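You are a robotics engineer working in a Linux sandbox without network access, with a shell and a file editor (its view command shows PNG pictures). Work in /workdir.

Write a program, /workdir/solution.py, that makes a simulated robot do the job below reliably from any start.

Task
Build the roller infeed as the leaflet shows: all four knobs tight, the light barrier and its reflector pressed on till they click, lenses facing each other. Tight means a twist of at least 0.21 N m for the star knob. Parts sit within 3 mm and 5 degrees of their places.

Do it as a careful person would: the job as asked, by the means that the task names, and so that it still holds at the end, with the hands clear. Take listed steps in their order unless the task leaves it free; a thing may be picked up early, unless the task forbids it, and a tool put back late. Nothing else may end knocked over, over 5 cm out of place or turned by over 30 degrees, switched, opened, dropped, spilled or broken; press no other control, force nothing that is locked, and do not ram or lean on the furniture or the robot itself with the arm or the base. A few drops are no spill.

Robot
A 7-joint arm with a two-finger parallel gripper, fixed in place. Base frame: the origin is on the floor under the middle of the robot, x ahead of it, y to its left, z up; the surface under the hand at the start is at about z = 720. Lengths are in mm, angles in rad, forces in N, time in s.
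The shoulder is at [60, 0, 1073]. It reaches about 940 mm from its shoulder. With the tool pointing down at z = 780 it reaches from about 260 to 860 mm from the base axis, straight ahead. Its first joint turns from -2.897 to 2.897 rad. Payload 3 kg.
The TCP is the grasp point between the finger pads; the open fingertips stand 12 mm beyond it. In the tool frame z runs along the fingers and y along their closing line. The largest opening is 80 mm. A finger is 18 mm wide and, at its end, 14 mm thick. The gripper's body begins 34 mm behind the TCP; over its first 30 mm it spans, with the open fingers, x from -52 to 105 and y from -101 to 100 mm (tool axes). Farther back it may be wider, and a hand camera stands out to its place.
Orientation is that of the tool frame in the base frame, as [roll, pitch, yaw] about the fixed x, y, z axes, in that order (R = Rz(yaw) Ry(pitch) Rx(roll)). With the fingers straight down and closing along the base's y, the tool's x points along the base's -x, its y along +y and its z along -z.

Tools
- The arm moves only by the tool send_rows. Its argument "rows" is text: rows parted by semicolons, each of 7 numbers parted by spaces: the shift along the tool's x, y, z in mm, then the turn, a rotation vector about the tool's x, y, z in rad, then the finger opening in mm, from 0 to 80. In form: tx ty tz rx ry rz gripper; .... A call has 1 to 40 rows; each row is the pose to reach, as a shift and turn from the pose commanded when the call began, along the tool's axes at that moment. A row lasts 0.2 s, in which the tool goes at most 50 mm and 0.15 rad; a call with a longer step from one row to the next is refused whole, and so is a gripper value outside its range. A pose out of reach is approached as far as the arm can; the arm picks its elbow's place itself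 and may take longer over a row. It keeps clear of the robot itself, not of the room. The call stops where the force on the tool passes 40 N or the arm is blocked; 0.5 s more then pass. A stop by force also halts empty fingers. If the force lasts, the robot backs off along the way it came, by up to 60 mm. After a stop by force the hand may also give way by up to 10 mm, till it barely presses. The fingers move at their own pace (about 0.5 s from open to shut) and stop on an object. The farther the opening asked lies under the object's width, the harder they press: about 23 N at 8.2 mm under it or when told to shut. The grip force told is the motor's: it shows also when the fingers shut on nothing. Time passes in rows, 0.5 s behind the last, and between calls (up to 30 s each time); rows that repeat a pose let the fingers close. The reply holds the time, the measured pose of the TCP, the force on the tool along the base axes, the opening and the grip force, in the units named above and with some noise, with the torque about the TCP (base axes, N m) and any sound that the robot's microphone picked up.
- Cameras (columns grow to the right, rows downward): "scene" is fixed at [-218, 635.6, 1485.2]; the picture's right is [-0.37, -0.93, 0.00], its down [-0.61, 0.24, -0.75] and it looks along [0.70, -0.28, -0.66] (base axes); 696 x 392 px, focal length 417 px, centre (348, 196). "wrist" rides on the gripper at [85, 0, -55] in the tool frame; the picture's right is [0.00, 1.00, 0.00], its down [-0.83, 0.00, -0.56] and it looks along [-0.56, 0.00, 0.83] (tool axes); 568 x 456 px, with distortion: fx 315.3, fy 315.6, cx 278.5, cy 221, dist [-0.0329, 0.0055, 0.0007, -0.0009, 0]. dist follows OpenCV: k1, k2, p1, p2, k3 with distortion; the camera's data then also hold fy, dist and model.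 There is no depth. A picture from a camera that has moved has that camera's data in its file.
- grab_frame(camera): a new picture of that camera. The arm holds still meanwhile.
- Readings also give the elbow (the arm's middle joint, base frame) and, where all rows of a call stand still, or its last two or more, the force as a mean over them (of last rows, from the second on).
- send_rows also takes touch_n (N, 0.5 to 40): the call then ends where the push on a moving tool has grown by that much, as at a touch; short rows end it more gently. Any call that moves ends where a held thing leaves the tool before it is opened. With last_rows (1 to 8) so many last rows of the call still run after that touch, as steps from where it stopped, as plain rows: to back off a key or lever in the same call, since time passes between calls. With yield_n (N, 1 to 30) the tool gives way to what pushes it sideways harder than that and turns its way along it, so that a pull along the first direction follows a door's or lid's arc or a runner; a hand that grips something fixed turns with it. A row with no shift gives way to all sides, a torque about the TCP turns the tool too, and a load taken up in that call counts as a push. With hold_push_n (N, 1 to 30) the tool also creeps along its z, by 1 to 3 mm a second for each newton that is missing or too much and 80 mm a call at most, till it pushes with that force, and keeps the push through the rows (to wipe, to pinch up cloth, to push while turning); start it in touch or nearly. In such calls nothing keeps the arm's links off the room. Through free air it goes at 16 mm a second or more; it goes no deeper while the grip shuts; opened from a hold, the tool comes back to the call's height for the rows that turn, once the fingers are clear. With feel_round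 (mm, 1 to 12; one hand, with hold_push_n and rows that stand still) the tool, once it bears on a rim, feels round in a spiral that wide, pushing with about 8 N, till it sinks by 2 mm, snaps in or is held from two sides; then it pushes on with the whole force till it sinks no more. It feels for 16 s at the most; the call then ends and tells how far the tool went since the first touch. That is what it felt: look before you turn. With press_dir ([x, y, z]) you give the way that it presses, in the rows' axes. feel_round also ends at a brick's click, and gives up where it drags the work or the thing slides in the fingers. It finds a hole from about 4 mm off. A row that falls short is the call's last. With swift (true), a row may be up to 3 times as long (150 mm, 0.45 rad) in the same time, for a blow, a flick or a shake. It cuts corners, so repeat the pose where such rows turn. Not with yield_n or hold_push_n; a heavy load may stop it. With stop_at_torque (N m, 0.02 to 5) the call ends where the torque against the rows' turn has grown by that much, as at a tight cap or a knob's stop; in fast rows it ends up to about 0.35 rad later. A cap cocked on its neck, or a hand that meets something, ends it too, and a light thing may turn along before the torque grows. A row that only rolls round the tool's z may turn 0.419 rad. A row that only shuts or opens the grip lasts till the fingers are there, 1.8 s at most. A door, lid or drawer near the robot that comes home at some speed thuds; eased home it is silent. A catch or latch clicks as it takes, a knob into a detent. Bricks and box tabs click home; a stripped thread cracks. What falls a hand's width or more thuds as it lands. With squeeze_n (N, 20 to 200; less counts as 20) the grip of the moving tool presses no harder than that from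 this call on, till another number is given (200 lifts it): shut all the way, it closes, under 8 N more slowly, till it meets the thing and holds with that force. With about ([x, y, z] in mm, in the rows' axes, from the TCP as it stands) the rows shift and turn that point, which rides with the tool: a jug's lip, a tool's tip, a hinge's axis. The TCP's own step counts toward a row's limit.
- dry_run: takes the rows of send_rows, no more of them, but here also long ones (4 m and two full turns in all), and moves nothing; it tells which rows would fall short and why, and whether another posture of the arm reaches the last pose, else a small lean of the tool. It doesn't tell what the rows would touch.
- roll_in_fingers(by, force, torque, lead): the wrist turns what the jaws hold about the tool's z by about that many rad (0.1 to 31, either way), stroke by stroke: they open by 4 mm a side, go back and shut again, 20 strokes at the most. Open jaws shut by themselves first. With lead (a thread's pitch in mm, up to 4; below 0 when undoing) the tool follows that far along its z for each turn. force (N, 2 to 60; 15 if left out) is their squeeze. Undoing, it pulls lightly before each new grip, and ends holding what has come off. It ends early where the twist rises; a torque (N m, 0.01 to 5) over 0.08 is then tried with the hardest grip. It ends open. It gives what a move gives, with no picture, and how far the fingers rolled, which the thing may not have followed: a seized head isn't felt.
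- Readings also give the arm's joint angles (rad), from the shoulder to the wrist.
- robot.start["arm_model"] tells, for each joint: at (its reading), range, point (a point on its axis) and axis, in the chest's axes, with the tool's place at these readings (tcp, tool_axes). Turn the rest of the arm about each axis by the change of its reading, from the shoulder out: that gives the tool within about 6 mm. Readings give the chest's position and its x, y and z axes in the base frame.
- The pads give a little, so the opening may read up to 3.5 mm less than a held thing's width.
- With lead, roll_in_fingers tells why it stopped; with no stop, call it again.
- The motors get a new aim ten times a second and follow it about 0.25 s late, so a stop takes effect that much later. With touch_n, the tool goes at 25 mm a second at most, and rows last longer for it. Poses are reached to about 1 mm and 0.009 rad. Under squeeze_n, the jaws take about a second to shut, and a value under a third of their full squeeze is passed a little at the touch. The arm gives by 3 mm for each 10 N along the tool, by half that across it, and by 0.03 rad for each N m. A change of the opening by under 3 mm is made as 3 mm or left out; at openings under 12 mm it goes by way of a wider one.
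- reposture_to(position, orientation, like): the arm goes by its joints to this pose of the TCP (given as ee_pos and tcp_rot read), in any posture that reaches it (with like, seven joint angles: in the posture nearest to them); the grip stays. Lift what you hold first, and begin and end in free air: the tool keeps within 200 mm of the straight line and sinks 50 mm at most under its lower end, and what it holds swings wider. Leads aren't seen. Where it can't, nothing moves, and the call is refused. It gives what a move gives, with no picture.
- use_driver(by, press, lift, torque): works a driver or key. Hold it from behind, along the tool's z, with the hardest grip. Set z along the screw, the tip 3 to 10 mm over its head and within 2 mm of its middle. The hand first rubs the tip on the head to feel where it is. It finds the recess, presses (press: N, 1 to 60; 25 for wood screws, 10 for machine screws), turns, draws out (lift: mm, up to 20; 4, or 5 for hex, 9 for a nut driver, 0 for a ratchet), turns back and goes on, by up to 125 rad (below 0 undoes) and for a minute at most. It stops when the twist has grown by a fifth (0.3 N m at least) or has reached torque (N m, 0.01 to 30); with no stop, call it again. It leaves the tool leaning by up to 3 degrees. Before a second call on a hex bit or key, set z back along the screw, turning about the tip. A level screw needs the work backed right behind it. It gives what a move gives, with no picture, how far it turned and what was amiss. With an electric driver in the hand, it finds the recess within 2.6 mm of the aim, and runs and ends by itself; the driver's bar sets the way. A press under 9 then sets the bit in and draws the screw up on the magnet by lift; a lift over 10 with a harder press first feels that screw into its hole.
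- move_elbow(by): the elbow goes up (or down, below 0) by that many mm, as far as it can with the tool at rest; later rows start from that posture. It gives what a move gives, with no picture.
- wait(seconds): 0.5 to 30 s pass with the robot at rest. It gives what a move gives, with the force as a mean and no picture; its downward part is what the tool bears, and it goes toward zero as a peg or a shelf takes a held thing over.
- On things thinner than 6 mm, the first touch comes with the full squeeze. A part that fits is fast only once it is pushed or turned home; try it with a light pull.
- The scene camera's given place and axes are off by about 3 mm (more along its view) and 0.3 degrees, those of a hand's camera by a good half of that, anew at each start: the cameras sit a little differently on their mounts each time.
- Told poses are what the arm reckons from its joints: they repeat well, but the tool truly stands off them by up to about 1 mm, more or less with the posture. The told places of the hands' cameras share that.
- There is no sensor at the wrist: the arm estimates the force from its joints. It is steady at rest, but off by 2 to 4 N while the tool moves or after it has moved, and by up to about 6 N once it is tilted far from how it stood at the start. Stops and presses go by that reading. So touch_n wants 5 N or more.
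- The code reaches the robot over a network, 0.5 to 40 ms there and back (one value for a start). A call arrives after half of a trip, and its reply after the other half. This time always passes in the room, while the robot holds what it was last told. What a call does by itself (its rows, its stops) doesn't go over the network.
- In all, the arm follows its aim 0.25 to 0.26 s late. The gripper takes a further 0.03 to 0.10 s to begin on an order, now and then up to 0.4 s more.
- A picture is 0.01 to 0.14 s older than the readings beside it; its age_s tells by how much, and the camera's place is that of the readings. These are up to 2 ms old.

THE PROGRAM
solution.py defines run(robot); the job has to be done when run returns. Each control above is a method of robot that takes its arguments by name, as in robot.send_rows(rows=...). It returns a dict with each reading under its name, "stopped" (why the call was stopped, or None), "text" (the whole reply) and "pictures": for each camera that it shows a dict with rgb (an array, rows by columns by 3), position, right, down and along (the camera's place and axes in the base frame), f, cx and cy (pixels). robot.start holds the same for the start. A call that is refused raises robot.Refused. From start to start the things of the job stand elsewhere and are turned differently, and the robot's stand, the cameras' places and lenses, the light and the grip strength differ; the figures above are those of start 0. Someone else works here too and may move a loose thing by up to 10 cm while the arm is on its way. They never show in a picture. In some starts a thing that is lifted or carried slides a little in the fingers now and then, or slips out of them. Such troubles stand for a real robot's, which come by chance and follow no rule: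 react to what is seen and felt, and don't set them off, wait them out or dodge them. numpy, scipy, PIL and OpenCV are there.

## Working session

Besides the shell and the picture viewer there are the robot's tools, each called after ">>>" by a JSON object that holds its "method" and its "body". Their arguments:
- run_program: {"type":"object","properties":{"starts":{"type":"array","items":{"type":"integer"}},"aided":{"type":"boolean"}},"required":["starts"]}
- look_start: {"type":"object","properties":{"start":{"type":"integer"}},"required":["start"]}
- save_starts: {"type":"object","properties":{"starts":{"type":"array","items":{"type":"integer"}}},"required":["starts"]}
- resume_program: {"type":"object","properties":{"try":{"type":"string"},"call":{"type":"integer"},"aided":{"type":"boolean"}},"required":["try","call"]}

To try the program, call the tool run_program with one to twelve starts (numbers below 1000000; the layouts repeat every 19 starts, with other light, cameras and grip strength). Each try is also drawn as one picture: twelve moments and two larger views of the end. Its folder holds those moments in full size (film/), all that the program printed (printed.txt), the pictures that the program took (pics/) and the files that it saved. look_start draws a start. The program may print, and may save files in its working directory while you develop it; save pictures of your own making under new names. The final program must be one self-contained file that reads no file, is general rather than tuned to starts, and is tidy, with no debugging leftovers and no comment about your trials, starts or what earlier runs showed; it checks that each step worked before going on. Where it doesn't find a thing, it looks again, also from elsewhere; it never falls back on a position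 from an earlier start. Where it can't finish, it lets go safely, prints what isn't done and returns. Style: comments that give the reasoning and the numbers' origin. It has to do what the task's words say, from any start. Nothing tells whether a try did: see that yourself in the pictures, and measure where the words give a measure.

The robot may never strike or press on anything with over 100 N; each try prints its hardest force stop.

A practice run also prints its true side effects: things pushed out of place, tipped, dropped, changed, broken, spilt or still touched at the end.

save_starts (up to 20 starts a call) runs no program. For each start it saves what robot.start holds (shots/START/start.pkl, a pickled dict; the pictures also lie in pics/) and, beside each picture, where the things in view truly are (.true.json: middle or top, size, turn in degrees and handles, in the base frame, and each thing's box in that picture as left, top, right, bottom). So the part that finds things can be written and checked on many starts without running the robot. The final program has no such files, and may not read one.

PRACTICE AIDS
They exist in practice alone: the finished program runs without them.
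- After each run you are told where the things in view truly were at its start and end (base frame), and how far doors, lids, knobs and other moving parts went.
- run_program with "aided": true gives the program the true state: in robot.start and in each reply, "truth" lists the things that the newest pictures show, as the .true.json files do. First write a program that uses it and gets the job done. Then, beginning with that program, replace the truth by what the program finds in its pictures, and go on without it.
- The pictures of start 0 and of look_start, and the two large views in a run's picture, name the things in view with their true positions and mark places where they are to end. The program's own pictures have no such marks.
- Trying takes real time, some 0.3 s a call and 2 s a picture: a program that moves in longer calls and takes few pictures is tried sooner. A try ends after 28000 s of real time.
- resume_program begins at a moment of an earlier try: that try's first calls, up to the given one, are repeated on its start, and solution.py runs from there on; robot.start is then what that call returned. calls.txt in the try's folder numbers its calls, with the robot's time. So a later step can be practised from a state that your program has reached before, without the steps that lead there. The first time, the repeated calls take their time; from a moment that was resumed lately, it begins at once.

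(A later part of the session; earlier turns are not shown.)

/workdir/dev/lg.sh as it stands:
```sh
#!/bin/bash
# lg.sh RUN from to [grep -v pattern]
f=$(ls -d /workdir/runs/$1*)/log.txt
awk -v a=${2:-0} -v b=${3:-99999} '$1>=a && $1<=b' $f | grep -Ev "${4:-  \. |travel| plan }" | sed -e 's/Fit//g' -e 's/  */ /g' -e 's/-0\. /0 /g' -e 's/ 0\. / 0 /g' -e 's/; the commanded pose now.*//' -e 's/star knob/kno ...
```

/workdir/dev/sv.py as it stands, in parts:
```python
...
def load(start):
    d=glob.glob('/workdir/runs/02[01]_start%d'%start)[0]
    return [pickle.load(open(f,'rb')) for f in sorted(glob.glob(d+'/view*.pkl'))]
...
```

```bash
cd /workdir; W=230 dev/lg.sh 037_start109 195 330 "travel|  \. send [0-9]+ +\[" | head -120
```

```text
195 confirm [end stop@[613.5 361.3 732. ] [v193 v195]] -> True [(0.87/543) (0.83/276)]x7 moved [ 0 -0.01 -0.01 0 0 0 ] truth off [-1.5 1.3 1. ] yaw -160.0 tilt 90
196 . send 9 {'touch_n': 8} [574.7, 347.7, 746.8] F [-0.7, -1.3, 0.8] Tz 0.27 gap 80.0 q3 0.01 
197 . send 3 {'squeeze_n': 200} [574.9, 347.5, 746.9] F [-0.2, 0.4, 0.5] Tz 0.16 gap 65.7 q3 0.01 
198 . send 4 {'touch_n': 12} [574.7, 347.2, 760.5] F [0.3, 0.0, -2.4] Tz -0.07 gap 65.7 q3 0.01 
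198 lift [14 Move(hold [-12. 42. 32.5 1.21 1.21 1.21] w65 take 80 leave 80 goal [619.27 285.1 728.9 -0.68 1.46 0.68] lean 0 stop)] -> True 
200 see_hold [v200]  [(0.75/233) (0.78/231)]x2 slid [ 0.07 0.14 0.34 0 0 0.01] truth off [-2.1 1.4 0.2] yaw -31.0 tilt 90
201 . send 5 {'touch_n': 15} [608.0, 336.9, 749.9] F [-0.2, -0.4, -1.3] Tz 0.13 gap 65.7 q3 -0.17 
202 see_hold [v202]  [(0.75/232) (0.78/232)]x2 slid [-0.17 -0.06 -0.07 0 0 0 ] truth off [-1.8 2. 0.2] yaw -31.0 tilt 90
203 . send 2 {'touch_n': 15} [608.0, 336.9, 749.9] F [-0.1, -0.5, -1.3] Tz 0.15 gap 65.7 q3 -0.17 
204 . send 8 {'touch_n': 6} [607.8, 336.9, 742.6] F [-1.5, -0.3, 0.7] Tz 0.01 gap 65.7 q3 -0.17 stopped in row 7: touch
204 lower [[619.27 285.1 728.9 -0.68 1.46 0.68] 1.50]  off [-0.96 0.09 -0.03 0 0. 0 ]
207 confirm [end stop@[640.2 309.5 728.9] [v207]] -> True [(0.92/274) (0.92/274)]x7 moved [-0.04 -0.43 -0.2 0 0. 0.01] truth off [-0.8 1.5 -0.1] yaw -40.0 tilt 90
207 plan [[light barrier@[593.3 262.4 729.8]] seat14] -> [light barrier@[593.3 262.4 729.8] Move(hold [ 0 6. 33.5 1.21 1.21 -1.21] w26 take 31.7 leave 41.7 goal [508.81 267.47 729.75 1.52 0.45 0.45] lean 0 stop)] 
207 plan [[] seat6]  
207 plan [[end stop@[640.2 309.5 728.9]] seat6] -> [end stop@[640.2 309.5 728.9] Move(hold [-8.66 37. 32.5 -1.41 0.82 -0.82] w65 take 75 leave 80 goal [555.57 341.92 786.6 -0.18 -2.13 2.13] lean 60 stop)] 
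207 plan [[end stop@[640.2 309.5 728.9]] seat6] -> [end stop@[640.2 309.5 728.9] Move(hold [-8.66 37. 32.5 -1.41 0.82 -0.82] w65 take 75 leave 80 goal [555.57 341.92 786.6 -0.18 -2.13 2.13] lean 60 stop)] 
209 . repo 1 [652.5, 299.4, 832.1] F [-0.9, -1.3, 0.4] Tz 0.06 gap 79.8 q3 0.00 
210 confirm [end stop@[640.3 309.1 728.9] [v210]] -> True [(0.78/266) (0.82/265)]x7 moved [ 0.04 -0.29 -0.27 0 0 -0.01] truth off [-0.7 1.1 -0.1] yaw -40.0 tilt 90
210 plan [[end stop@[640.3 309.1 728.9]] seat6] -> [end stop@[640.3 309.1 728.9] Move(hold [-10.39 36. 32.5 -1.41 0.82 -0.82] w65 take 75 leave 80 goal [555.55 341.92 786.6 -0.18 -2.13 2.13] lean 60 stop)] 
212 confirm [end stop@[640.1 309.5 729. ] [v210 v212]] -> True [(0.75/622) (0.75/356)]x7 moved [-0.05 0.36 0.16 0 0 0 ] truth off [-0.9 1.5 0 ] yaw -40.0 tilt 90
213 . send 9 {'touch_n': 8} [612.7, 331.9, 739.3] F [-1.3, -1.2, -0.3] Tz 0.01 gap 74.7 q3 0.29 
214 . send 3 {'squeeze_n': 200} [612.8, 331.9, 739.5] F [-1.7, -0.6, 0.2] Tz 0.05 gap 65.8 q3 0.29 
215 . send 4 {'touch_n': 12} [612.3, 331.9, 753.5] F [-1.2, -1.4, -1.1] Tz -0.11 gap 65.8 q3 0.29 
215 lift [14 Move(hold [-10.39 36. 32.5 -1.41 0.82 -0.82] w65 take 75 leave 80 goal [555.55 341.92 786.6 -0.18 -2.13 2.13] lean 60 stop)] -> True 
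217 see_hold [v217]  [(0.81/254) (0.79/257)]x2 slid [-0.03 -0.15 -0.07 0 0 0 ] truth off [-0.4 1.5 -0.8] yaw 170.0 tilt 90
218 . send 2 {'touch_n': 15} [560.4, 307.7, 759.1] F [-1.9, -1.3, -1.6] Tz 0.05 gap 65.8 q3 -0.08 
219 see_hold [v219]  [(0.80/255) (0.79/258)]x2 slid [-0.04 0.07 0 0 0 0. ] truth off [-0.8 1.4 -0.5] yaw 170.0 tilt 90
220 . send 2 {'touch_n': 15} [560.5, 307.8, 759.2] F [-1.8, -1.4, -1.6] Tz 0.05 gap 65.8 q3 -0.08 
221 . send 8 {'touch_n': 6} [560.0, 308.0, 750.7] F [-0.9, -1.3, 0.6] Tz 0.06 gap 65.8 q3 -0.08 stopped in row 8: touch
221 lower [[555.55 341.92 786.6 -0.18 -2.13 2.13] 1.50]  off [0.07 0.52 0.2 0 0. 0 ]
224 confirm [end stop@[550. 310. 786.6] [v224]] -> False [(0.03/358) (0.06/360)]x7 moved [0. 0 0. 0 0. 0.] truth off [-21. 5. 17.6] yaw 170.0 tilt 90
225 . send 6 {'touch_n': 15} [589.9, 302.8, 803.3] F [-1.2, -1.0, -1.9] Tz -0.04 gap 79.8 q3 -0.06 
230 search [[555.55 341.92 786.6 ]] RAISED Setback("the arm doesn't reach along that way") []
231 . send 6 {'touch_n': 15} [428.6, 308.0, 1114.7] F [-1.7, -0.4, -0.2] Tz 0.11 gap 79.8 q3 -0.02 
237 . repo 1 [609.1, 351.5, 932.7] F [-0.3, -0.4, 1.8] Tz 0.07 gap 79.8 q3 0.03 
238 confirm [guide rail@[339.5 403.9 734. ] [v233 v238]] -> True [(0.98/364) (0.94/189)]x9 moved [ 0.06 -0.43 0 0 0 0 ] truth off [-2.5 0.9 0 ] yaw -50.0 tilt 0
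238 confirm [guide rail@[324. 307.1 734. ] [v238]] -> True [(0.96/170) (0.97/170)]x9 moved [ 0.28 1.69 0 0. 0 0 ] truth off [-3. 0.1 0 ] yaw 136.0 tilt 0
238 confirm [knob@[726.8 190.4 734.1] [v235 v238 v233]] -> True [(0.82/120) (0.81/36)]x8 moved [ 0.43 0 -0.47 0 -0.01 0 ] truth off [-2.2 1.4 -0.9] yaw -172.0 tilt 90
238 confirm [knob@[640.6 219.9 734.4] [v233 v235 v238]] -> True [(0.85/167) (0.83/60)]x8 moved [ 0.02 0 -0.05 0 0 0 ] truth off [-1.4 0.9 -0.6] yaw -164.0 tilt 90
238 confirm [knob@[494.1 158. 734.1] [v238 v233 v235]] -> True [(0.90/127) (0.90/58)]x8 moved [-0.48 0 0.05 0 0. 0 ] truth off [-0.9 1. -0.9] yaw -55.0 tilt 90
238 confirm [knob@[564.6 178.4 734.1] [v235 v238]] -> True [(0.95/110) (0.91/54)]x8 moved [-0.66 0 -0.07 0 0. 0 ] truth off [-1.4 0.4 -0.9] yaw -66.0 tilt 90
238 confirm [reflector@[459.2 277.6 727.8] [v233 v235]] -> True [(0.99/114) (1.00/64)]x7 moved [-0.38 0 0.16 0 0.01 0 ] truth off [-1.8 0.6 -0.2] yaw 33.0 tilt 90
238 confirm [light barrier@[594.2 257.7 729.8] [v235 v238]] -> True [(0.80/105) (0.63/60)]x7 moved [ 1.76 0 -4.45 0 0. 0 ] truth off [-0.8 0.7 -0.2] yaw 32.0 tilt 90
238 confirm [end stop@[550. 310. 786.6] [v233 v235 v238]] -> False [(0.13/673) (0.12/218)]x7 moved [0. 0 0. 0 0. 0.] truth off [-45. -3. 47.6] yaw 68.0 tilt 109
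238 review [[v233 v235 v238]]  8
238 find_missing [[v233 v235 v238] [[555.55 341.92 720. 0 0. 0 ] [480 480 72]]] -> False [(0.50/611) (0.08/671)]x12 missing ['end stop']; last [('light barrier@[594.2 257.7 729.8]', array([-0., 1., -0.]), 'truth off [-0.8 0.7 -0.2
238 find_missing [[v233 v235 v238] [[458.33 494.53 720. 0 0. -0.81] [390 220 120]]] -> True [(0.88/510) (0.15/496)]x12 missing []; last [('end stop@[593.1 314.1 739.1]', array([-0.95, 0.01, -0.32]), 'truth off [-1.9 1.1 0.1] yaw 6
238 search [[555.55 341.92 786.6 ]]  
238 plan [[light barrier@[594.2 257.7 729.8]] seat14]  
238 plan [[light barrier@[594.2 257.7 729.8]] seat14 1 [[ 130. 700.]
238 plan [[reflector@[459.2 277.6 727.8]] seat13] -> [reflector@[459.2 277.6 727.8] Move(hold [ 0 8. 20.75 1.57 0 0 ] w42 take 57.5 leave 57.5 goal [609.01 180.73 727.8 1.57 0.04 0.04] lean 0 stop)] 
238 plan [[] seat6]  
238 plan [[end stop@[593.1 314.1 739.1]] seat6] -> [end stop@[593.1 314.1 739.1] Move(hold [-5.2 39. 32.5 -1.41 0.82 -0.82] w65 take 80 leave 71 goal [622.18 190.02 786.6 -0.39 -2.01 2.01] lean 60 stop)] 
238 plan [[end stop@[593.1 314.1 739.1]] seat6] -> [end stop@[593.1 314.1 739.1] Move(hold [-5.2 39. 32.5 -1.41 0.82 -0.82] w65 take 80 leave 71 goal [622.18 190.02 786.6 -0.39 -2.01 2.01] lean 60 stop)] 
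240 confirm [end stop@[592.9 313.5 739.1] [v240]] -> True [(0.67/323) (0.77/326)]x6 moved [ 0.19 -0.08 -0.55 0 0 0 ] truth off [-2.1 0.5 0.1] yaw 68.0 tilt 109
240 plan [[end stop@[592.9 313.5 739.1]] seat6] -> [end stop@[592.9 313.5 739.1] Move(hold [-5.2 39. 32.5 -1.41 0.82 -0.82] w65 take 80 leave 71 goal [622.17 190.03 786.6 -0.39 -2.01 2.01] lean 60 stop)] 
242 confirm [end stop@[593.2 313.6 739.6] [v240 v242]] -> True [(0.73/660) (0.73/334)]x6 moved [-0.33 -0.1 -0.03 0 -0.01 0 ] truth off [-1.8 0.6 0.6] yaw 68.0 tilt 109
243 . send 8 {'touch_n': 8} [558.5, 327.8, 746.0] F [1.0, -1.4, 2.7] Tz 0.11 gap 79.8 q3 0.21 
244 . send 3 {'squeeze_n': 200} [558.3, 327.6, 745.8] F [-0.7, -1.4, 2.0] Tz -0.01 gap 66.3 q3 0.21 
245 . send 4 {'touch_n': 12} [557.3, 328.2, 758.9] F [-0.9, -0.9, -2.5] Tz 0.0 gap 66.3 q3 0.22 
245 lift [14 Move(hold [-5.2 39. 32.5 -1.41 0.82 -0.82] w65 take 80 leave 71 goal [622.17 190.03 786.6 -0.39 -2.01 2.01] lean 60 stop)] -> True 
247 . send 6 {'touch_n': 15} [606.0, 255.2, 824.5] F [-1.0, -1.6, 0.4] Tz 0.12 gap 0.0 q3 -0.02 
249 . repo 1 [551.4, 307.1, 933.0] F [-2.2, -1.2, 0.1] Tz -0.04 gap 0.0 q3 0.03 
253 . repo 1 [608.7, 215.3, 933.3] F [-0.4, 0.7, 0.8] Tz 0.25 gap 79.9 q3 -0.01 
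256 confirm [knob@[727. 190.8 734.1] [v251 v254 v256]] -> True [(0.81/175) (0.76/58)]x8 moved [ 0.25 0 0.29 0 0. 0 ] truth off [-2. 1.8 -0.9] yaw -172.0 tilt 90
256 confirm [knob@[647.1 221.2 733.6] [v251 v254 v256]] -> True [(0.68/187) (0.77/64)]x8 moved [ 1.33 -5.34 7.22 -0.22 -0.1 -0.1 ] truth off [-1.9 1.2 -0.4] yaw 168.0 tilt 76
256 confirm [knob@[493.9 158. 734.1] [v251 v254 v256]] -> True [(0.91/169) (0.92/50)]x8 moved [ 0.23 0 0.17 0 0 0 ] truth off [-1.1 1. -0.9] yaw -55.0 tilt 90
256 confirm [knob@[559.1 175.2 732.1] [v251 v254 v256]] -> True [(0.33/183) (0.77/56)]x8 moved [-8.49 -6.31 6.19 -0.2 0.82 0.09] truth off [-0.9 1.2 -1.9] yaw -19.0 tilt 77
256 confirm [reflector@[459.1 277.6 727.8] [v251 v254 v256]] -> True [(0.93/152) (0.89/44)]x7 moved [ 0.07 0 0.03 0 0. 0 ] truth off [-1.9 0.6 -0.2] yaw 33.0 tilt 90
256 confirm [light barrier@[594.2 257.7 729.8] [v251 v254 v256]] -> False [(0.30/155) (0.28/50)]x7 moved [0. 0 0. 0 0. 0.] truth off [ 11.2 -54.3 -0.2] yaw -17.0 tilt 90
256 review [[v251 v254 v256]]  7
256 find_missing [[v251 v254 v256] [[585.7 264.8 720. 0 0. 0 ] [480 480 72]]] -> False [(0.50/496) (0.45/184)]x18 missing ['end stop']; last [('light barrier@[581.2 313. 729.8]', array([-0., 1., -0.]), 'truth off [-1.8 1. -0.2] ya
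256 find_missing [[v251 v254 v256] [[458.6 494.56 720. 0 0. -0.81] [390 220 120]]] -> False [(0.56/18) (0.60/25)]x14 missing ['end stop']; last [('light barrier@[581.2 313. 729.8]', array([-0., 1., -0.]), 'truth off [-1.8 1. -0.2]
256 find_missing [[v251 v254 v256] [[585.7 264.8 720. 0 0. 0 ] [420 420 120]]] -> True [(0.77/561) (0.77/562)]x12 missing []; last [('end stop@[598.4 212. 737.5]', array([ 0.97, 0 , -0.25]), 'truth off [-1.6 1. -0.5] yaw 35.0 tilt
256 search [[585.7 264.8 798. ]]  
256 plan [[light barrier@[581.2 313. 729.8]] seat14] -> [light barrier@[581.2 313. 729.8] Move(hold [ 0 7.73 5.93 1.01 1.01 -1.32] w26 take 41.7 leave 41.7 goal [624.83 265.84 729.75 0.75 1.74 1.74] lean 15 stop)] 
256 plan [[reflector@[459.1 277.6 727.8]] seat13] -> [reflector@[459.1 277.6 727.8] Move(hold [ 0 8. 20.75 1.57 0 0 ] w42 take 57.5 leave 57.5 goal [619.28 98.95 727.8 1.18 1.25 1.25] lean 0 stop)] 
256 plan [[] seat6]  
256 plan [[end stop@[598.4 212. 737.5]] seat6] -> [end stop@[598.4 212. 737.5] Move(hold [ 1.73 43. 32.5 1.41 -0.82 -0.82] w65 take 80 leave 80 goal [639.38 176.35 786.6 0.97 -1.52 -1.52] lean 60 stop)] 
256 plan [[end stop@[598.4 212. 737.5]] seat6] -> [end stop@[598.4 212. 737.5] Move(hold [ 1.73 43. 32.5 1.41 -0.82 -0.82] w65 take 80 leave 80 goal [639.38 176.35 786.6 0.97 -1.52 -1.52] lean 60 stop)] 
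258 confirm [end stop@[598.7 212. 737.5] [v258]] -> True [(0.75/321) (0.68/321)]x7 moved [-0.07 -0.31 -0.25 0 0 0. ] truth off [-1.3 1. -0.5] yaw 35.0 tilt 106
258 plan [[end stop@[598.7 212. 737.5]] seat6] -> [end stop@[598.7 212. 737.5] Move(hold [ 1.73 43. 32.5 1.41 -0.82 -0.82] w65 take 80 leave 80 goal [639.36 176.3 786.6 0.97 -1.52 -1.52] lean 60 stop)] 
260 confirm [end stop@[598.8 211.1 737.5] [v258 v260]] -> True [(0.74/551) (0.99/229)]x6 moved [ 0.12 -0.67 0.45 0 0 0 ] truth off [-1.2 0.1 -0.5] yaw 35.0 tilt 106
261 . send 9 {'touch_n': 8} [574.6, 245.8, 739.8] F [0.0, 0.7, 0.4] Tz -0.02 gap 79.9 q3 -0.47 
262 . send 3 {'squeeze_n': 200} [574.6, 245.9, 739.8] F [-0.1, 0.8, 0.4] Tz -0.03 gap 67.7 q3 -0.47 
263 . send 4 {'touch_n': 12} [574.3, 246.0, 753.0] F [-0.5, 1.3, -1.5] Tz -0.09 gap 67.7 q3 -0.47 
263 lift [14 Move(hold [ 1.73 43. 32.5 1.41 -0.82 -0.82] w65 take 80 leave 80 goal [639.36 176.3 786.6 0.97 -1.52 -1.52] lean 60 stop)] -> True 
265 see_hold [v265]  [(0.59/287) (0.60/283)]x12 slid [-0.65 -0.41 0.09 0 0 0 ] truth off [0.6 0.8 2. ] yaw 52.0 tilt 90
266 . send 2 {'touch_n': 15} [609.1, 188.1, 836.3] F [-0.7, 0.5, -1.5] Tz 0.02 gap 67.7 q3 1.08 
267 see_hold [v267]  [(0.60/287) (0.60/283)]x12 slid [-0.54 -0.06 0 0 0 0 ] truth off [0.9 1.4 1.9] yaw 52.0 tilt 90
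268 . send 2 {'touch_n': 15} [608.2, 187.8, 835.7] F [-1.2, -0.6, -1.4] Tz 0.02 gap 67.7 q3 1.08 
269 . send 8 {'touch_n': 6} [608.1, 188.6, 829.5] F [0.4, -0.2, 0.6] Tz -0.02 gap 67.7 q3 1.07 stopped in row 6: touch
269 lower [[639.36 176.3 786.6 0.97 -1.52 -1.52] 1.50]  off [-1.01 1.61 0.5 0 0.01 0 ]
272 confirm [end stop@[610. 190. 786.6] [v272]] -> False [(0.17/308) (0.15/253)]x7 moved [0. 0 0. 0 0. 0.] truth off [ 8. 51. 57.6] yaw -161.0 tilt 90
273 . send 6 {'touch_n': 15} [582.2, 133.1, 864.0] F [0.5, 0.6, 0.2] Tz 0.08 gap 79.8 q3 1.14 
275 . repo 1 [596.0, 143.9, 933.0] F [-0.8, 0.5, 0.1] Tz 0.12 gap 79.8 q3 -0.01 
280 . repo 1 [695.2, 246.7, 919.0] F [0.0, -0.4, -0.8] Tz -0.03 gap 79.8 q3 0.02 
281 confirm [guide rail@[339.6 405.4 734. ] [v278]] -> True [(0.92/131) (0.92/132)]x9 moved [-1.11 0.99 0 0. 0 0 ] truth off [-2.4 2.4 0 ] yaw -50.0 tilt 0
281 confirm [guide rail@[324.5 309. 734. ] [v278]] -> True [(0.94/139) (0.92/142)]x9 moved [ 0.98 -1.66 0 0 0 0 ] truth off [-2.5 2. 0 ] yaw 136.0 tilt 0
281 confirm [knob@[727.4 191. 734.1] [v276 v278 v281]] -> True [(0.82/190) (0.75/73)]x8 moved [ 0.21 0 0.37 0 0 0 ] truth off [-1.6 2. -0.9] yaw -172.0 tilt 90
281 confirm [knob@[649.7 227.7 732.1] [v278 v281]] -> True [(0.87/129) (0.87/68)]x8 moved [12.85 -1.89 4.45 0 -0.33 -0.02] truth off [-1.3 1.7 -1.9] yaw 170.0 tilt 77
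281 confirm [knob@[494.1 158.5 734.1] [v281 v276 v278]] -> True [(0.86/156) (0.85/54)]x8 moved [-0.59 0 0.26 0 0.01 0 ] truth off [-0.9 1.5 -0.9] yaw -55.0 tilt 90
281 confirm [knob@[559.1 175.2 732.1] [v276 v278]] -> False [(0.27/119) (0.29/56)]x6 moved [0. 0 0. 0 0. 0.] truth off [12.1 -8.8 -2.9] yaw -2.0 tilt 90
281 confirm [reflector@[459.7 277.9 729.1] [v278 v276 v281]] -> True [(0.97/115) (0.98/44)]x7 moved [-0.4 1.19 -0.08 -0.01 -0.01 -0.03] truth off [-1.3 0.9 1.1] yaw 33.0 tilt 90
281 confirm [light barrier@[580.9 313.6 729.8] [v276 v278 v281]] -> True [(0.95/144) (0.89/61)]x7 moved [0.12 0.01 0.45 0 0.02 0 ] truth off [-2.1 1.6 -0.2] yaw -17.0 tilt 90
281 confirm [end stop@[610. 190. 786.6] [v276 v278 v281]] -> False [(0.09/635) (0.13/230)]x6 moved [0. 0 0. 0 0. 0.] truth off [ 8. 51. 57.6] yaw -161.0 tilt 90
281 review [[v276 v278 v281]]  7
281 find_missing [[v276 v278 v281] [[639.36 176.3 720. 0 0. 0 ] [480 480 72]]] -> True [(0.78/551) (0.25/170)]x12 missing []; last [('knob@[546.3 185.6 734.1]', array([-0., 1., 0.]), 'truth off [-0.7 1.6 -0.9] yaw -2.0 tilt 90')]
281 search [[639.36 176.3 786.6 ]]  
281 plan [[light barrier@[580.9 313.6 729.8]] seat14] -> [light barrier@[580.9 313.6 729.8] Move(hold [-5. 8.66 20.75 -0.52 1.93 -1.93] w42 take 57.5 leave 57.5 goal [649.87 94.97 729.75 1.08 1.39 1.39] lean 30 stop)] 
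281 plan [[reflector@[459.7 277.9 729.1]] seat13] -> [reflector@[459.7 277.9 729.1] Move(hold [ 0 8. 20.75 1.57 0 0 ] w42 take 57.5 leave 57.5 goal [652.41 88.99 727.8 0.89 1.61 1.61] lean 0 stop)] 
281 plan [[] seat6]  
281 plan [[end stop@[600.6 140.8 728.9]] seat6] -> [end stop@[600.6 140.8 728.9] Move(hold [-10.39 -6. 32.5 0.91 1.58 1.58] w65 take 75 leave 80 goal [672.37 98.61 786.6 -1.23 -1.18 1.18] lean 60 stop)] 
281 plan [[end stop@[600.6 140.8 728.9]] seat6] -> [end stop@[600.6 140.8 728.9] Move(hold [-10.39 -6. 32.5 0.91 1.58 1.58] w65 take 75 leave 80 goal [672.37 98.61 786.6 -1.23 -1.18 1.18] lean 60 stop)] 
283 . repo 1 [586.0, 133.5, 832.4] F [-0.6, 1.0, -0.4] Tz 0.0 gap 79.8 q3 -0.01 
284 confirm [end stop@[601. 140.7 728.9] [v284]] -> True [(0.78/266) (0.82/262)]x7 moved [ 0 -0.31 -0.28 0 0. 0 ] truth off [-1. 1.7 -0.1] yaw -161.0 tilt 90
284 plan [[end stop@[601. 140.7 728.9]] seat6] -> [end stop@[601. 140.7 728.9] Move(hold [-10.39 -6. 32.5 0.91 1.58 1.58] w65 take 75 leave 80 goal [672.37 98.59 786.6 -1.23 -1.18 1.18] lean 60 stop)] 
286 confirm [end stop@[600.9 140.7 728.9] [v284 v286]] -> True [(0.70/561) (0.72/303)]x7 moved [-0.01 0.1 0.01 0 0 0. ] truth off [-1.1 1.7 -0.1] yaw -161.0 tilt 90
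287 . send 9 {'touch_n': 8} [606.1, 143.4, 738.8] F [-1.1, -0.5, -0.2] Tz 0.14 gap 74.7 q3 -0.03 
288 . send 3 {'squeeze_n': 200} [606.1, 143.5, 738.9] F [-1.2, -0.9, 0.9] Tz 0.14 gap 65.8 q3 -0.03 
```

```bash
cd /workdir; grep -n "confirm \[end stop@\[[^]]* 78[67]\.[0-9] *\]" runs/03[1-7]*/log.txt | sed -e 's/  */ /g' | cut -c1-230 | head -60; grep -l "end stop" shots/*/pics/*.true.json | wc -l; python - <<'E'
import json,glob,collections
c=collections.Counter()
for f in glob.glob('/workdir/shots/*/pics/*scene*.true.json'):
    d=json.load(open(f))
    L=d if isinstance(d,list) else d.get('things',d)
    for t in L:
        if t['name'] in('end stop','guide rail'): c[(t['name'],t.get('tilt'),round(t['centre'][2]))]+=1
print(c)
E
```

```text
runs/036_start103/log.txt:367: 224 1139 465 confirm [end stop@[ 160.2 -589.4 786.6] [v224]] -> True [Fit(0.80/363) Fit(0.80/366)]x7 moved [ 0.67 0.01 0.27 0. -0. -0. ] truth off [-0.8 -0.4 0.6] yaw -134.0 tilt 90
runs/036_start103/log.txt:377: 227 1144 472 confirm [end stop@[ 160.7 -588.9 786.6] [v227]] -> True [Fit(0.73/314) Fit(0.66/321)]x7 moved [ 1.01 0. -0.03 -0. -0.01 0. ] truth off [-0.3 0.1 0.6] yaw -134.0 tilt 90
runs/036_start103/log.txt:381: 229 1146 475 confirm [end stop@[ 160.7 -588.9 786.6] [v227 v229]] -> False [Fit(0.36/787) Fit(0.14/472)]x7 moved [0. 0. 0. 0. 0. 0.] truth off [7.7 7.1 0.6] yaw -136.0 tilt 90
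runs/036_start103/log.txt:399: 239 1167 492 confirm [end stop@[ 160.7 -588.9 786.6] [v234 v236 v239]] -> False [Fit(0.14/628) Fit(0.17/208)]x7 moved [0. 0. 0. 0. 0. 0.] truth off [98.7 39.1 48.6] yaw 29.0 tilt 88
runs/036_start103/log.txt:435: 255 1198 526 confirm [end stop@[ 70.4 -620.3 787.2] [v255]] -> True [Fit(0.84/312) Fit(0.84/312)]x7 moved [-0.06 -0.71 -0.33 -0. 0.01 0.02] truth off [-0.6 -0.3 1.2] yaw 11.0 tilt 90
runs/036_start103/log.txt:450: 258 1217 540 confirm [end stop@[ 70.5 -620.4 786.6] [v258]] -> True [Fit(0.69/316) Fit(0.68/319)]x7 moved [-0.18 0.72 -0.2 0. 0.01 -0.02] truth off [-0.5 -0.4 0.6] yaw 11.0 tilt 90
runs/036_start103/log.txt:454: 260 1227 550 confirm [end stop@[ 70. -621. 786.6] [v258 v260]] -> True [Fit(0.72/680) Fit(0.85/363)]x7 moved [-0.56 -0.01 -0.4 -0. -0. 0. ] truth off [-1. -1. 0.6] yaw 11.0 tilt 90
runs/037_start109/log.txt:351: 224 393 379 confirm [end stop@[550. 310. 786.6] [v224]] -> False [Fit(0.03/358) Fit(0.06/360)]x7 moved [0. 0. 0. 0. 0. 0.] truth off [-21. 5. 17.6] yaw 170.0 tilt 90
runs/037_start109/log.txt:376: 238 414 408 confirm [end stop@[550. 310. 786.6] [v233 v235 v238]] -> False [Fit(0.13/673) Fit(0.12/218)]x7 moved [0. 0. 0. 0. 0. 0.] truth off [-45. -3. 47.6] yaw 68.0 tilt 109
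runs/037_start109/log.txt:451: 272 488 494 confirm [end stop@[610. 190. 786.6] [v272]] -> False [Fit(0.17/308) Fit(0.15/253)]x7 moved [0. 0. 0. 0. 0. 0.] truth off [ 8. 51. 57.6] yaw -161.0 tilt 90
runs/037_start109/log.txt:469: 281 504 511 confirm [end stop@[610. 190. 786.6] [v276 v278 v281]] -> False [Fit(0.09/635) Fit(0.13/230)]x6 moved [0. 0. 0. 0. 0. 0.] truth off [ 8. 51. 57.6] yaw -161.0 tilt 90
runs/037_start109/log.txt:500: 298 536 550 confirm [end stop@[640. 100. 786.6] [v298]] -> False [Fit(0.31/293) Fit(0.31/293)]x7 moved [0. 0. 0. 0. 0. 0.] truth off [-11. -76. 57.6] yaw 48.0 tilt 90
runs/037_start109/log.txt:514: 306 550 567 confirm [end stop@[640. 100. 786.6] [v301 v303 v306]] -> False [Fit(0.21/700) Fit(0.22/220)]x7 moved [0. 0. 0. 0. 0. 0.] truth off [-11. -76. 57.6] yaw 48.0 tilt 90
runs/037_start109/log.txt:579: 343 644 648 confirm [end stop@[640. 190. 786.6] [v343]] -> False [Fit(0.22/294) Fit(0.08/212)]x7 moved [0. 0. 0. 0. 0. 0.] truth off [ 5. 33. 57.6] yaw -101.0 tilt 90
runs/037_start109/log.txt:594: 352 658 669 confirm [end stop@[640. 190. 786.6] [v348 v350 v352]] -> False [Fit(0.17/566) Fit(0.07/181)]x7 moved [0. 0. 0. 0. 0. 0.] truth off [ 5. 33. 57.6] yaw -101.0 tilt 90
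runs/037_start109/log.txt:627: 368 682 697 confirm [end stop@[640. 160. 786.6] [v368]] -> False [Fit(0.17/294) Fit(0.18/303)]x7 moved [0. 0. 0. 0. 0. 0.] truth off [ 6. 33. 57.6] yaw -102.0 tilt 90
runs/037_start109/log.txt:643: 377 696 718 confirm [end stop@[640. 160. 786.6] [v371 v374 v377]] -> False [Fit(0.11/676) Fit(0.05/257)]x6 moved [0. 0. 0. 0. 0. 0.] truth off [ 6. 33. 57.6] yaw -102.0 tilt 90
runs/037_start109/log.txt:675: 394 725 752 confirm [end stop@[670. 100. 786.6] [v394]] -> False [Fit(0.17/286) Fit(0.08/212)]x7 moved [0. 0. 0. 0. 0. 0.] truth off [-7. 40. 55.6] yaw 1.0 tilt 94
runs/037_start109/log.txt:690: 403 737 771 confirm [end stop@[670. 100. 786.6] [v397 v400 v403]] -> False [Fit(0.21/611) Fit(0.13/205)]x6 moved [0. 0. 0. 0. 0. 0.] truth off [-7. 40. 55.6] yaw 1.0 tilt 94
runs/037_start109/log.txt:722: 420 765 806 confirm [end stop@[670. 100. 786.6] [v420]] -> False [Fit(0.03/357) Fit(0.01/352)]x7 moved [0. 0. 0. 0. 0. 0.] truth off [-2. 88. 55.6] yaw 0.0 tilt 93
runs/037_start109/log.txt:738: 429 780 828 confirm [end stop@[670. 100. 786.6] [v424 v426 v429]] -> False [Fit(0.14/676) Fit(0.11/230)]x7 moved [0. 0. 0. 0. 0. 0.] truth off [-2. 88. 55.6] yaw 0.0 tilt 93
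runs/037_start113/log.txt:417: 266 550 530 confirm [end stop@[640. 160. 786.6] [v266]] -> False [Fit(0.28/285) Fit(0.08/289)]x6 moved [0. 0. 0. 0. 0. 0.] truth off [-42. 84. 57.6] yaw 21.0 tilt 90
runs/037_start113/log.txt:434: 275 572 547 confirm [end stop@[640. 160. 786.6] [v270 v272 v275]] -> False [Fit(0.04/637) Fit(0.05/238)]x7 moved [0. 0. 0. 0. 0. 0.] truth off [-42. 84. 57.6] yaw 21.0 tilt 90
runs/037_start113/log.txt:463: 292 607 585 confirm [end stop@[670. 100. 786.6] [v292]] -> False [Fit(0.17/302) Fit(0.16/216)]x7 moved [0. 0. 0. 0. 0. 0.] truth off [ 31. -32. 57.6] yaw 114.0 tilt 90
runs/037_start113/log.txt:478: 299 624 601 confirm [end stop@[670. 100. 786.6] [v295 v297 v299]] -> False [Fit(0.11/665) Fit(0.10/212)]x6 moved [0. 0. 0. 0. 0. 0.] truth off [ 31. -32. 57.6] yaw 114.0 tilt 90
runs/037_start113/log.txt:507: 315 664 640 confirm [end stop@[640. 160. 786.6] [v315]] -> False [Fit(0.12/349) Fit(0.10/286)]x7 moved [0. 0. 0. 0. 0. 0.] truth off [-27. -60. 51.6] yaw -48.0 tilt 85
runs/037_start113/log.txt:522: 322 676 652 confirm [end stop@[640. 160. 786.6] [v318 v320 v322]] -> False [Fit(0.18/590) Fit(0.20/174)]x7 moved [0. 0. 0. 0. 0. 0.] truth off [-27. -60. 51.6] yaw -48.0 tilt 85
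runs/037_start113/log.txt:551: 338 708 682 confirm [end stop@[640. 160. 786.6] [v338]] -> False [Fit(0.18/282) Fit(0.07/293)]x7 moved [0. 0. 0. 0. 0. 0.] truth off [15. 72. 57.6] yaw -102.0 tilt 90
runs/037_start113/log.txt:567: 345 726 700 confirm [end stop@[640. 160. 786.6] [v341 v343 v345]] -> False [Fit(0.10/706) Fit(0.13/251)]x7 moved [0. 0. 0. 0. 0. 0.] truth off [15. 72. 57.6] yaw -102.0 tilt 90
runs/037_start113/log.txt:595: 361 754 734 confirm [end stop@[670. 100. 786.6] [v361]] -> False [Fit(0.21/287) Fit(0.14/305)]x7 moved [0. 0. 0. 0. 0. 0.] truth off [ 6. 38. 57.6] yaw -71.0 tilt 90
runs/037_start113/log.txt:613: 370 770 754 confirm [end stop@[670. 100. 786.6] [v364 v367 v370]] -> False [Fit(0.11/671) Fit(0.14/206)]x7 moved [0. 0. 0. 0. 0. 0.] truth off [ 6. 38. 57.6] yaw -71.0 tilt 90
runs/037_start113/log.txt:748: 446 959 947 confirm [end stop@[670. 70. 786.6] [v446]] -> False [Fit(0.20/285) Fit(0.12/242)]x7 moved [0. 0. 0. 0. 0. 0.] truth off [14. 44. 57.6] yaw 65.0 tilt 90
runs/037_start113/log.txt:763: 454 972 966 confirm [end stop@[670. 70. 786.6] [v449 v451 v454]] -> False [Fit(0.16/683) Fit(0.12/211)]x7 moved [0. 0. 0. 0. 0. 0.] truth off [14. 44. 57.6] yaw 65.0 tilt 90
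runs/037_start113/log.txt:843: 500 1084 1097 confirm [end stop@[670. 70. 786.6] [v500]] -> False [Fit(0.17/290) Fit(0.12/244)]x7 moved [0. 0. 0. 0. 0. 0.] truth off [-26. -69. 57.6] yaw 70.0 tilt 90
runs/037_start113/log.txt:858: 508 1097 1116 confirm [end stop@[670. 70. 786.6] [v503 v505 v508]] -> False [Fit(0.21/630) Fit(0.07/200)]x7 moved [0. 0. 0. 0. 0. 0.] truth off [-26. -69. 57.6] yaw 70.0 tilt 90
runs/037_start113/log.txt:938: 556 1211 1242 confirm [end stop@[640. 160. 786.6] [v556]] -> False [Fit(0.21/275) Fit(0.49/320)]x7 moved [0. 0. 0. 0. 0. 0.] truth off [24. 68. 57.6] yaw -111.0 tilt 90
runs/037_start113/log.txt:954: 565 1223 1260 confirm [end stop@[640. 160. 786.6] [v560 v562 v565]] -> False [Fit(0.11/697) Fit(0.10/258)]x7 moved [0. 0. 0. 0. 0. 0.] truth off [24. 68. 57.6] yaw -111.0 tilt 90
runs/037_start113/log.txt:1034: 611 1346 1396 confirm [end stop@[640. 100. 786.6] [v611]] -> False [Fit(0.19/289) Fit(0.08/215)]x7 moved [0. 0. 0. 0. 0. 0.] truth off [12. 35. 57.6] yaw 69.0 tilt 90
runs/037_start113/log.txt:1048: 619 1356 1416 confirm [end stop@[640. 100. 786.6] [v614 v616 v619]] -> False [Fit(0.22/657) Fit(0.12/225)]x7 moved [0. 0. 0. 0. 0. 0.] truth off [12. 35. 57.6] yaw 69.0 tilt 90
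runs/037_start113/log.txt:1129: 665 1461 1533 confirm [end stop@[670.8 70.1 786.6] [v665]] -> True [Fit(0.99/217) Fit(0.99/217)]x7 moved [ 0.41 0. -0.66 -0. -0. 0. ] truth off [-0.2 0.1 0.6] yaw 70.0 tilt 90
runs/037_start114/log.txt:798: 448 929 989 confirm [end stop@[520.7 219.9 786.6] [v448]] -> True [Fit(1.00/228) Fit(1.00/228)]x7 moved [-0.01 0. -0.71 0. 0. -0. ] truth off [-0.3 -0.1 0.6] yaw 85.0 tilt 90
runs/037_start114/log.txt:805: 450 945 1006 confirm [end stop@[520. 220.7 786.6] [v450]] -> True [Fit(0.79/326) Fit(0.76/326)]x7 moved [ 0.3 0. 0.75 -0. 0.01 -0. ] truth off [-1. 0.7 0.6] yaw 85.0 tilt 90
runs/037_start114/log.txt:809: 452 954 1014 confirm [end stop@[520. 220.7 786.6] [v450 v452]] -> False [Fit(0.33/804) Fit(0.04/485)]x7 moved [0. 0. 0. 0. 0. 0.] truth off [ -1. -10.3 0.6] yaw 87.0 tilt 90
runs/037_start114/log.txt:824: 460 969 1033 confirm [end stop@[520. 220.7 786.6] [v456 v458 v460]] -> False [Fit(0.09/691) Fit(0.12/229)]x7 moved [0. 0. 0. 0. 0. 0.] truth off [ -3. -22.3 57.6] yaw -108.0 tilt 90
runs/037_start114/log.txt:952: 522 1080 1193 confirm [end stop@[550. 220. 786.6] [v522]] -> False [Fit(0.19/302) Fit(0.19/302)]x7 moved [0. 0. 0. 0. 0. 0.] truth off [-6. 83. 57.6] yaw 170.0 tilt 90
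runs/037_start114/log.txt:968: 531 1091 1210 confirm [end stop@[550. 220. 786.6] [v526 v528 v531]] -> False [Fit(0.11/717) Fit(0.05/227)]x7 moved [0. 0. 0. 0. 0. 0.] truth off [-6. 83. 57.6] yaw 170.0 tilt 90
runs/037_start114/log.txt:1032: 570 1169 1299 confirm [end stop@[580.3 160.5 786.3] [v570]] -> True [Fit(0.94/310) Fit(0.94/310)]x7 moved [ 0.63 0.39 -0.3 0. -0. 0. ] truth off [-0.7 -0.5 0.3] yaw 93.0 tilt 90
runs/037_start114/log.txt:1040: 573 1224 1334 confirm [end stop@[580.4 161.2 786.3] [v573]] -> True [Fit(0.77/324) Fit(0.72/326)]x7 moved [ 0.24 0. -0.11 0. 0.01 0. ] truth off [-0.6 0.2 0.3] yaw 93.0 tilt 90
runs/037_start114/log.txt:1044: 575 1230 1339 confirm [end stop@[580.8 161. 786.3] [v573 v575]] -> True [Fit(0.75/769) Fit(0.79/442)]x7 moved [-0.2 0. -0.39 -0. -0. 0. ] truth off [-0.2 -0. 0.3] yaw 92.0 tilt 90
runs/037_start115/log.txt:345: 228 393 399 confirm [end stop@[ 580. -260. 786.6] [v228]] -> False [Fit(0.08/363) Fit(0.07/365)]x7 moved [0. 0. 0. 0. 0. 0.] truth off [-2. 21. 16.6] yaw -85.0 tilt 90
runs/037_start115/log.txt:361: 236 407 416 confirm [end stop@[ 580. -260. 786.6] [v231 v234 v236]] -> False [Fit(0.17/620) Fit(0.05/223)]x7 moved [0. 0. 0. 0. 0. 0.] truth off [-2. 15. 57.6] yaw 94.0 tilt 90
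runs/037_start115/log.txt:390: 252 437 450 confirm [end stop@[ 550. -260. 786.6] [v252]] -> False [Fit(0.25/338) Fit(0.30/209)]x7 moved [0. 0. 0. 0. 0. 0.] truth off [-54. -35. 51.6] yaw 89.0 tilt 95
runs/037_start115/log.txt:406: 260 458 468 confirm [end stop@[ 550. -260. 786.6] [v255 v257 v260]] -> False [Fit(0.23/679) Fit(0.08/224)]x7 moved [0. 0. 0. 0. 0. 0.] truth off [-54. -35. 51.6] yaw 89.0 tilt 95
runs/037_start115/log.txt:436: 278 490 515 confirm [end stop@[ 610. -260. 786.6] [v278]] -> False [Fit(0.25/270) Fit(0.27/245)]x7 moved [0. 0. 0. 0. 0. 0.] truth off [75. 4. 57.6] yaw 3.0 tilt 90
runs/037_start115/log.txt:451: 285 504 534 confirm [end stop@[ 610. -260. 786.6] [v281 v283 v285]] -> False [Fit(0.15/700) Fit(0.07/225)]x7 moved [0. 0. 0. 0. 0. 0.] truth off [75. 4. 57.6] yaw 3.0 tilt 90
runs/037_start115/log.txt:479: 301 527 565 confirm [end stop@[ 550. -260. 786.6] [v301]] -> False [Fit(0.25/383) Fit(0.25/382)]x7 moved [0. 0. 0. 0. 0. 0.] truth off [ 59. -31. 33.6] yaw 30.0 tilt 0
runs/037_start115/log.txt:496: 310 543 586 confirm [end stop@[ 550. -260. 786.6] [v306 v308 v310]] -> False [Fit(0.10/677) Fit(0.13/257)]x7 moved [0. 0. 0. 0. 0. 0.] truth off [ 59. -31. 33.6] yaw 30.0 tilt 0
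158
Counter({('guide rail', 0, 734): 158, ('end stop', 0, 753): 79})
```

```bash
cd /workdir; cat dev/slips.py; cd dev; python slips.py 2>&1 | tail -40; cd ..; grep -c "reach along" runs/03[1-7]*/log.txt | grep -v ":0"; grep -h -B0 "travel.*reach along" runs/03[67]*/log.txt | sed -e 's/  */ /g' | cut -c1-170 | head -40
```

```text
import glob,re,sys
for f in sorted(glob.glob('/workdir/runs/0[2-9][0-9]_start*/log.txt')):
    L=open(f).read().split('\n')
    for i,l in enumerate(L):
        if 'left the tool' in l and '  . ' in l:
            p=re.search(r'\[([-\d., ]+)\] F',l).group(1)
            lift=[x for x in L[max(0,i-14):i+3] if ' lift ' in x or ' plan ' in x and 'Move' in x]
            kind=[x for x in L[:i] if '=== FILL' in x]; kind=kind[-1].split('seat')[-1] if kind else ''
            m=re.search(r'hold \[([^\]]*)\]',lift[-1]).group(1) if lift else ''
            heard=[x.split('heard')[1][:30] for x in L[i:i+3] if 'heard' in x]
            found=[x for x in L[i:i+120] if 'find_missing' in x and '-> True' in x]
            w=re.search(r"last \[\('([^']*)'",found[0]).group(1) if found else None
            print(f.split('/')[-2],l.split()[0],kind,'at',p,re.search(r'send (\d+)',l).group(1),re.search(r'row \d+',l).group(0),'hold',' '.join(m.split()),heard,'->',w)
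028_start0 443 11 star knob at 576.7, 111.5, 789.3 25 row 5 hold 0. 0. 39. 2.8 1.43 0. [] -> star knob@[600.9  83.8 732.1]
028_start3 165 6 end stop at 579.8, 70.5, 764.0 7 row 7 hold -0. 10. 20.7 -0. 2.22 -2.22 [] -> star knob@[581.3  70.4 734.1]
028_start3 770 13 reflector at 736.1, 202.2, 759.2 5 row 5 hold 0. -10.39 39.5 -1.58 -1.58 -0.91 [] -> reflector@[730.8 219.7 727.8]
028_start3 821 14 light barrier at 805.8, 93.9, 789.2 28 row 20 hold 0. 8.66 38.5 1.58 -1.58 0.91 [] -> light barrier@[871.   51.1 729.8]
028_start3 877 14 light barrier at 758.9, 131.9, 788.7 22 row 6 hold 0. 0. 33.5 2.22 -2.22 0. [] -> light barrier@[844.8  98.7 729.8]
029_start11 568 12 star knob at 520.0, 369.9, 811.2 23 row 8 hold  [] -> light barrier@[744.6 313.3 729.7]
029_start4 717 14 light barrier at 526.7, 113.3, 779.0 20 row 13 hold 0. 8.66 38.5 1.58 -1.58 0.91 [] -> light barrier@[472.6 164.1 732.8]
029_start7 669 14 light barrier at 790.2, 219.7, 755.8 6 row 6 hold 0. 6. 20.75 1.57 -0. -0. [] -> light barrier@[788.2 224.3 729.8]
030_start0 60 0 roller at 324.2, 617.3, 767.6 5 row 5 hold 0. 0. 4. 2.22 -2.22 0. [] -> roller@[323.9 616.  741. ]
030_start13 173 5 roller at 360.7, 616.6, 857.1 35 row 6 hold 0. 64.86 8.22 2.22 2.22 -0. [] -> roller@[387.6 654.4 735. ]
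030_start16 432 11 star knob at 553.4, 256.3, 795.3 27 row 6 hold 0. 0. 39. 3.1 -0.49 0. [] -> star knob@[568.3 221.5 740.7]
031_start0 422 11 star knob at 552.2, 87.5, 790.4 16 row 10 hold 0. 4.24 39.24 1.76 1.76 -0.73 [': thud, thud, thud, thud'] -> None
031_start0 506 11 star knob at 669.5, 69.2, 779.1 5 row 5 hold 0. 0. 39. 2.22 -2.22 0. [] -> None
031_start13 177 5 roller at 337.3, 531.1, 786.7 28 row 7 hold 0. 0. 6. 2.22 -2.22 0. [] -> roller@[244.3 601.4 735. ]
031_start98 342 10 star knob at 632.1, 196.1, 822.5 19 row 5 hold 0. 0. 39. 2.22 2.22 0. [] -> star knob@[636.4 167.6 740.7]
036_start100 807 13 reflector at 571.3, 194.8, 785.5 22 row 7 hold 0. 0. 33.5 2.22 -2.22 0. [] -> reflector@[560.3 211.1 727.8]
036_start100 907 14 light barrier at 531.4, 228.0, 842.3 24 row 12 hold 0. 0. 33.5 2.22 2.22 0. [] -> light barrier@[551.7 220.6 732.8]
036_start104 233 8 guide rail at 169.3, -378.4, 789.3 13 row 3 hold 0. -14. 20. 0. 3.14 0. [] -> guide rail@[ 143.1 -350.2  734. ]
036_start105 600 8 guide rail at 370.5, 280.2, 761.7 4 row 4 hold 0. -14. 28. 3.14 0. 0. [] -> guide rail@[381.5 288.4 734. ]
037_start108 530 11 star knob at 640.5, 108.5, 778.7 12 row 5 hold 0. 4. 8. 1.21 1.21 -1.21 [] -> star knob@[631.  115.7 740.7]
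037_start108 913 13 reflector at 671.6, 103.0, 765.8 40 row 7 hold 5.2 0. 36.5 -0. -2.09 -0. [] -> reflector@[673.1  96.5 732.8]
037_start108 931 13 reflector at 642.8, 96.0, 772.5 40 row 40 hold 5.2 0. 36.5 -0. -2.09 -0. [] -> reflector@[644.8 106.4 727.8]
037_start109 246 6 end stop at 585.7, 264.8, 798.0 31 row 13 hold -5.2 39. 32.5 -1.41 0.82 -0.82 [] -> end stop@[598.4 212.  737.5]
037_start115 353 8 guide rail at 416.9, -42.3, 792.9 12 row 5 hold -0.52 -14. 21.93 0. 2.88 0. [] -> guide rail@[374.8 -53.3 733.5]
runs/036_start106/log.txt:1
runs/037_start108/log.txt:4
runs/037_start109/log.txt:2
runs/037_start113/log.txt:4
runs/037_start114/log.txt:8
runs/037_start115/log.txt:4
 92 235 166 travel [[360.62 532.26 785.53 -1.99 -2.41 -0.01]] RAISED Setback("the arm doesn't reach along that way") []
--
 241 455 434 travel [[439.43 338.86 918.96 2.39 1.94 -0.12]] RAISED Setback("the arm doesn't reach along that way") []
--
1027 1574 2010 travel [[538.66 212.45 933.51 -2.45 -1.87 -0.12]] RAISED Setback("the arm doesn't reach along that way") []
--
 230 399 390 travel [[574.12 429.62 918.78 2.39 1.94 -0.12]] RAISED Setback("the arm doesn't reach along that way") []
--
 189 357 341 travel [[703.48 378.56 918.59 2.54 1.75 -0.13]] RAISED Setback("the arm doesn't reach along that way") []
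--
 395 833 820 travel [[572.11 453.62 933.06 -2.1 -2.24 -0.1 ]] RAISED Setback("the arm doesn't reach along that way") []
--
 424 886 938 travel [[654.03 242.61 933.28 -2.46 -1.86 -0.12]] RAISED Setback("the arm doesn't reach along that way") []
--
 481 1014 1104 travel [[545.04 330.18 918.85 2.44 1.88 -0.13]] RAISED Setback("the arm doesn't reach along that way") []
--
 935 1762 2144 travel [[717.09 348.42 933.28 -2.28 -2.06 -0.11]] RAISED Setback("the arm doesn't reach along that way") []
--
 962 1799 2214 travel [[725.1 346.7 933.28 -2.43 -1.89 -0.12]] RAISED Setback("the arm doesn't reach along that way") []
--
 203 355 348 travel [[ 659.3 -221.12 918.92 3.08 0.48 -0.16]] RAISED Setback("the arm doesn't reach along that way") []
--
 531 998 1083 travel [[ 462.18 -216.12 933.56 -3.06 -0.59 -0.15]] RAISED Setback("the arm doesn't reach along that way") []
```

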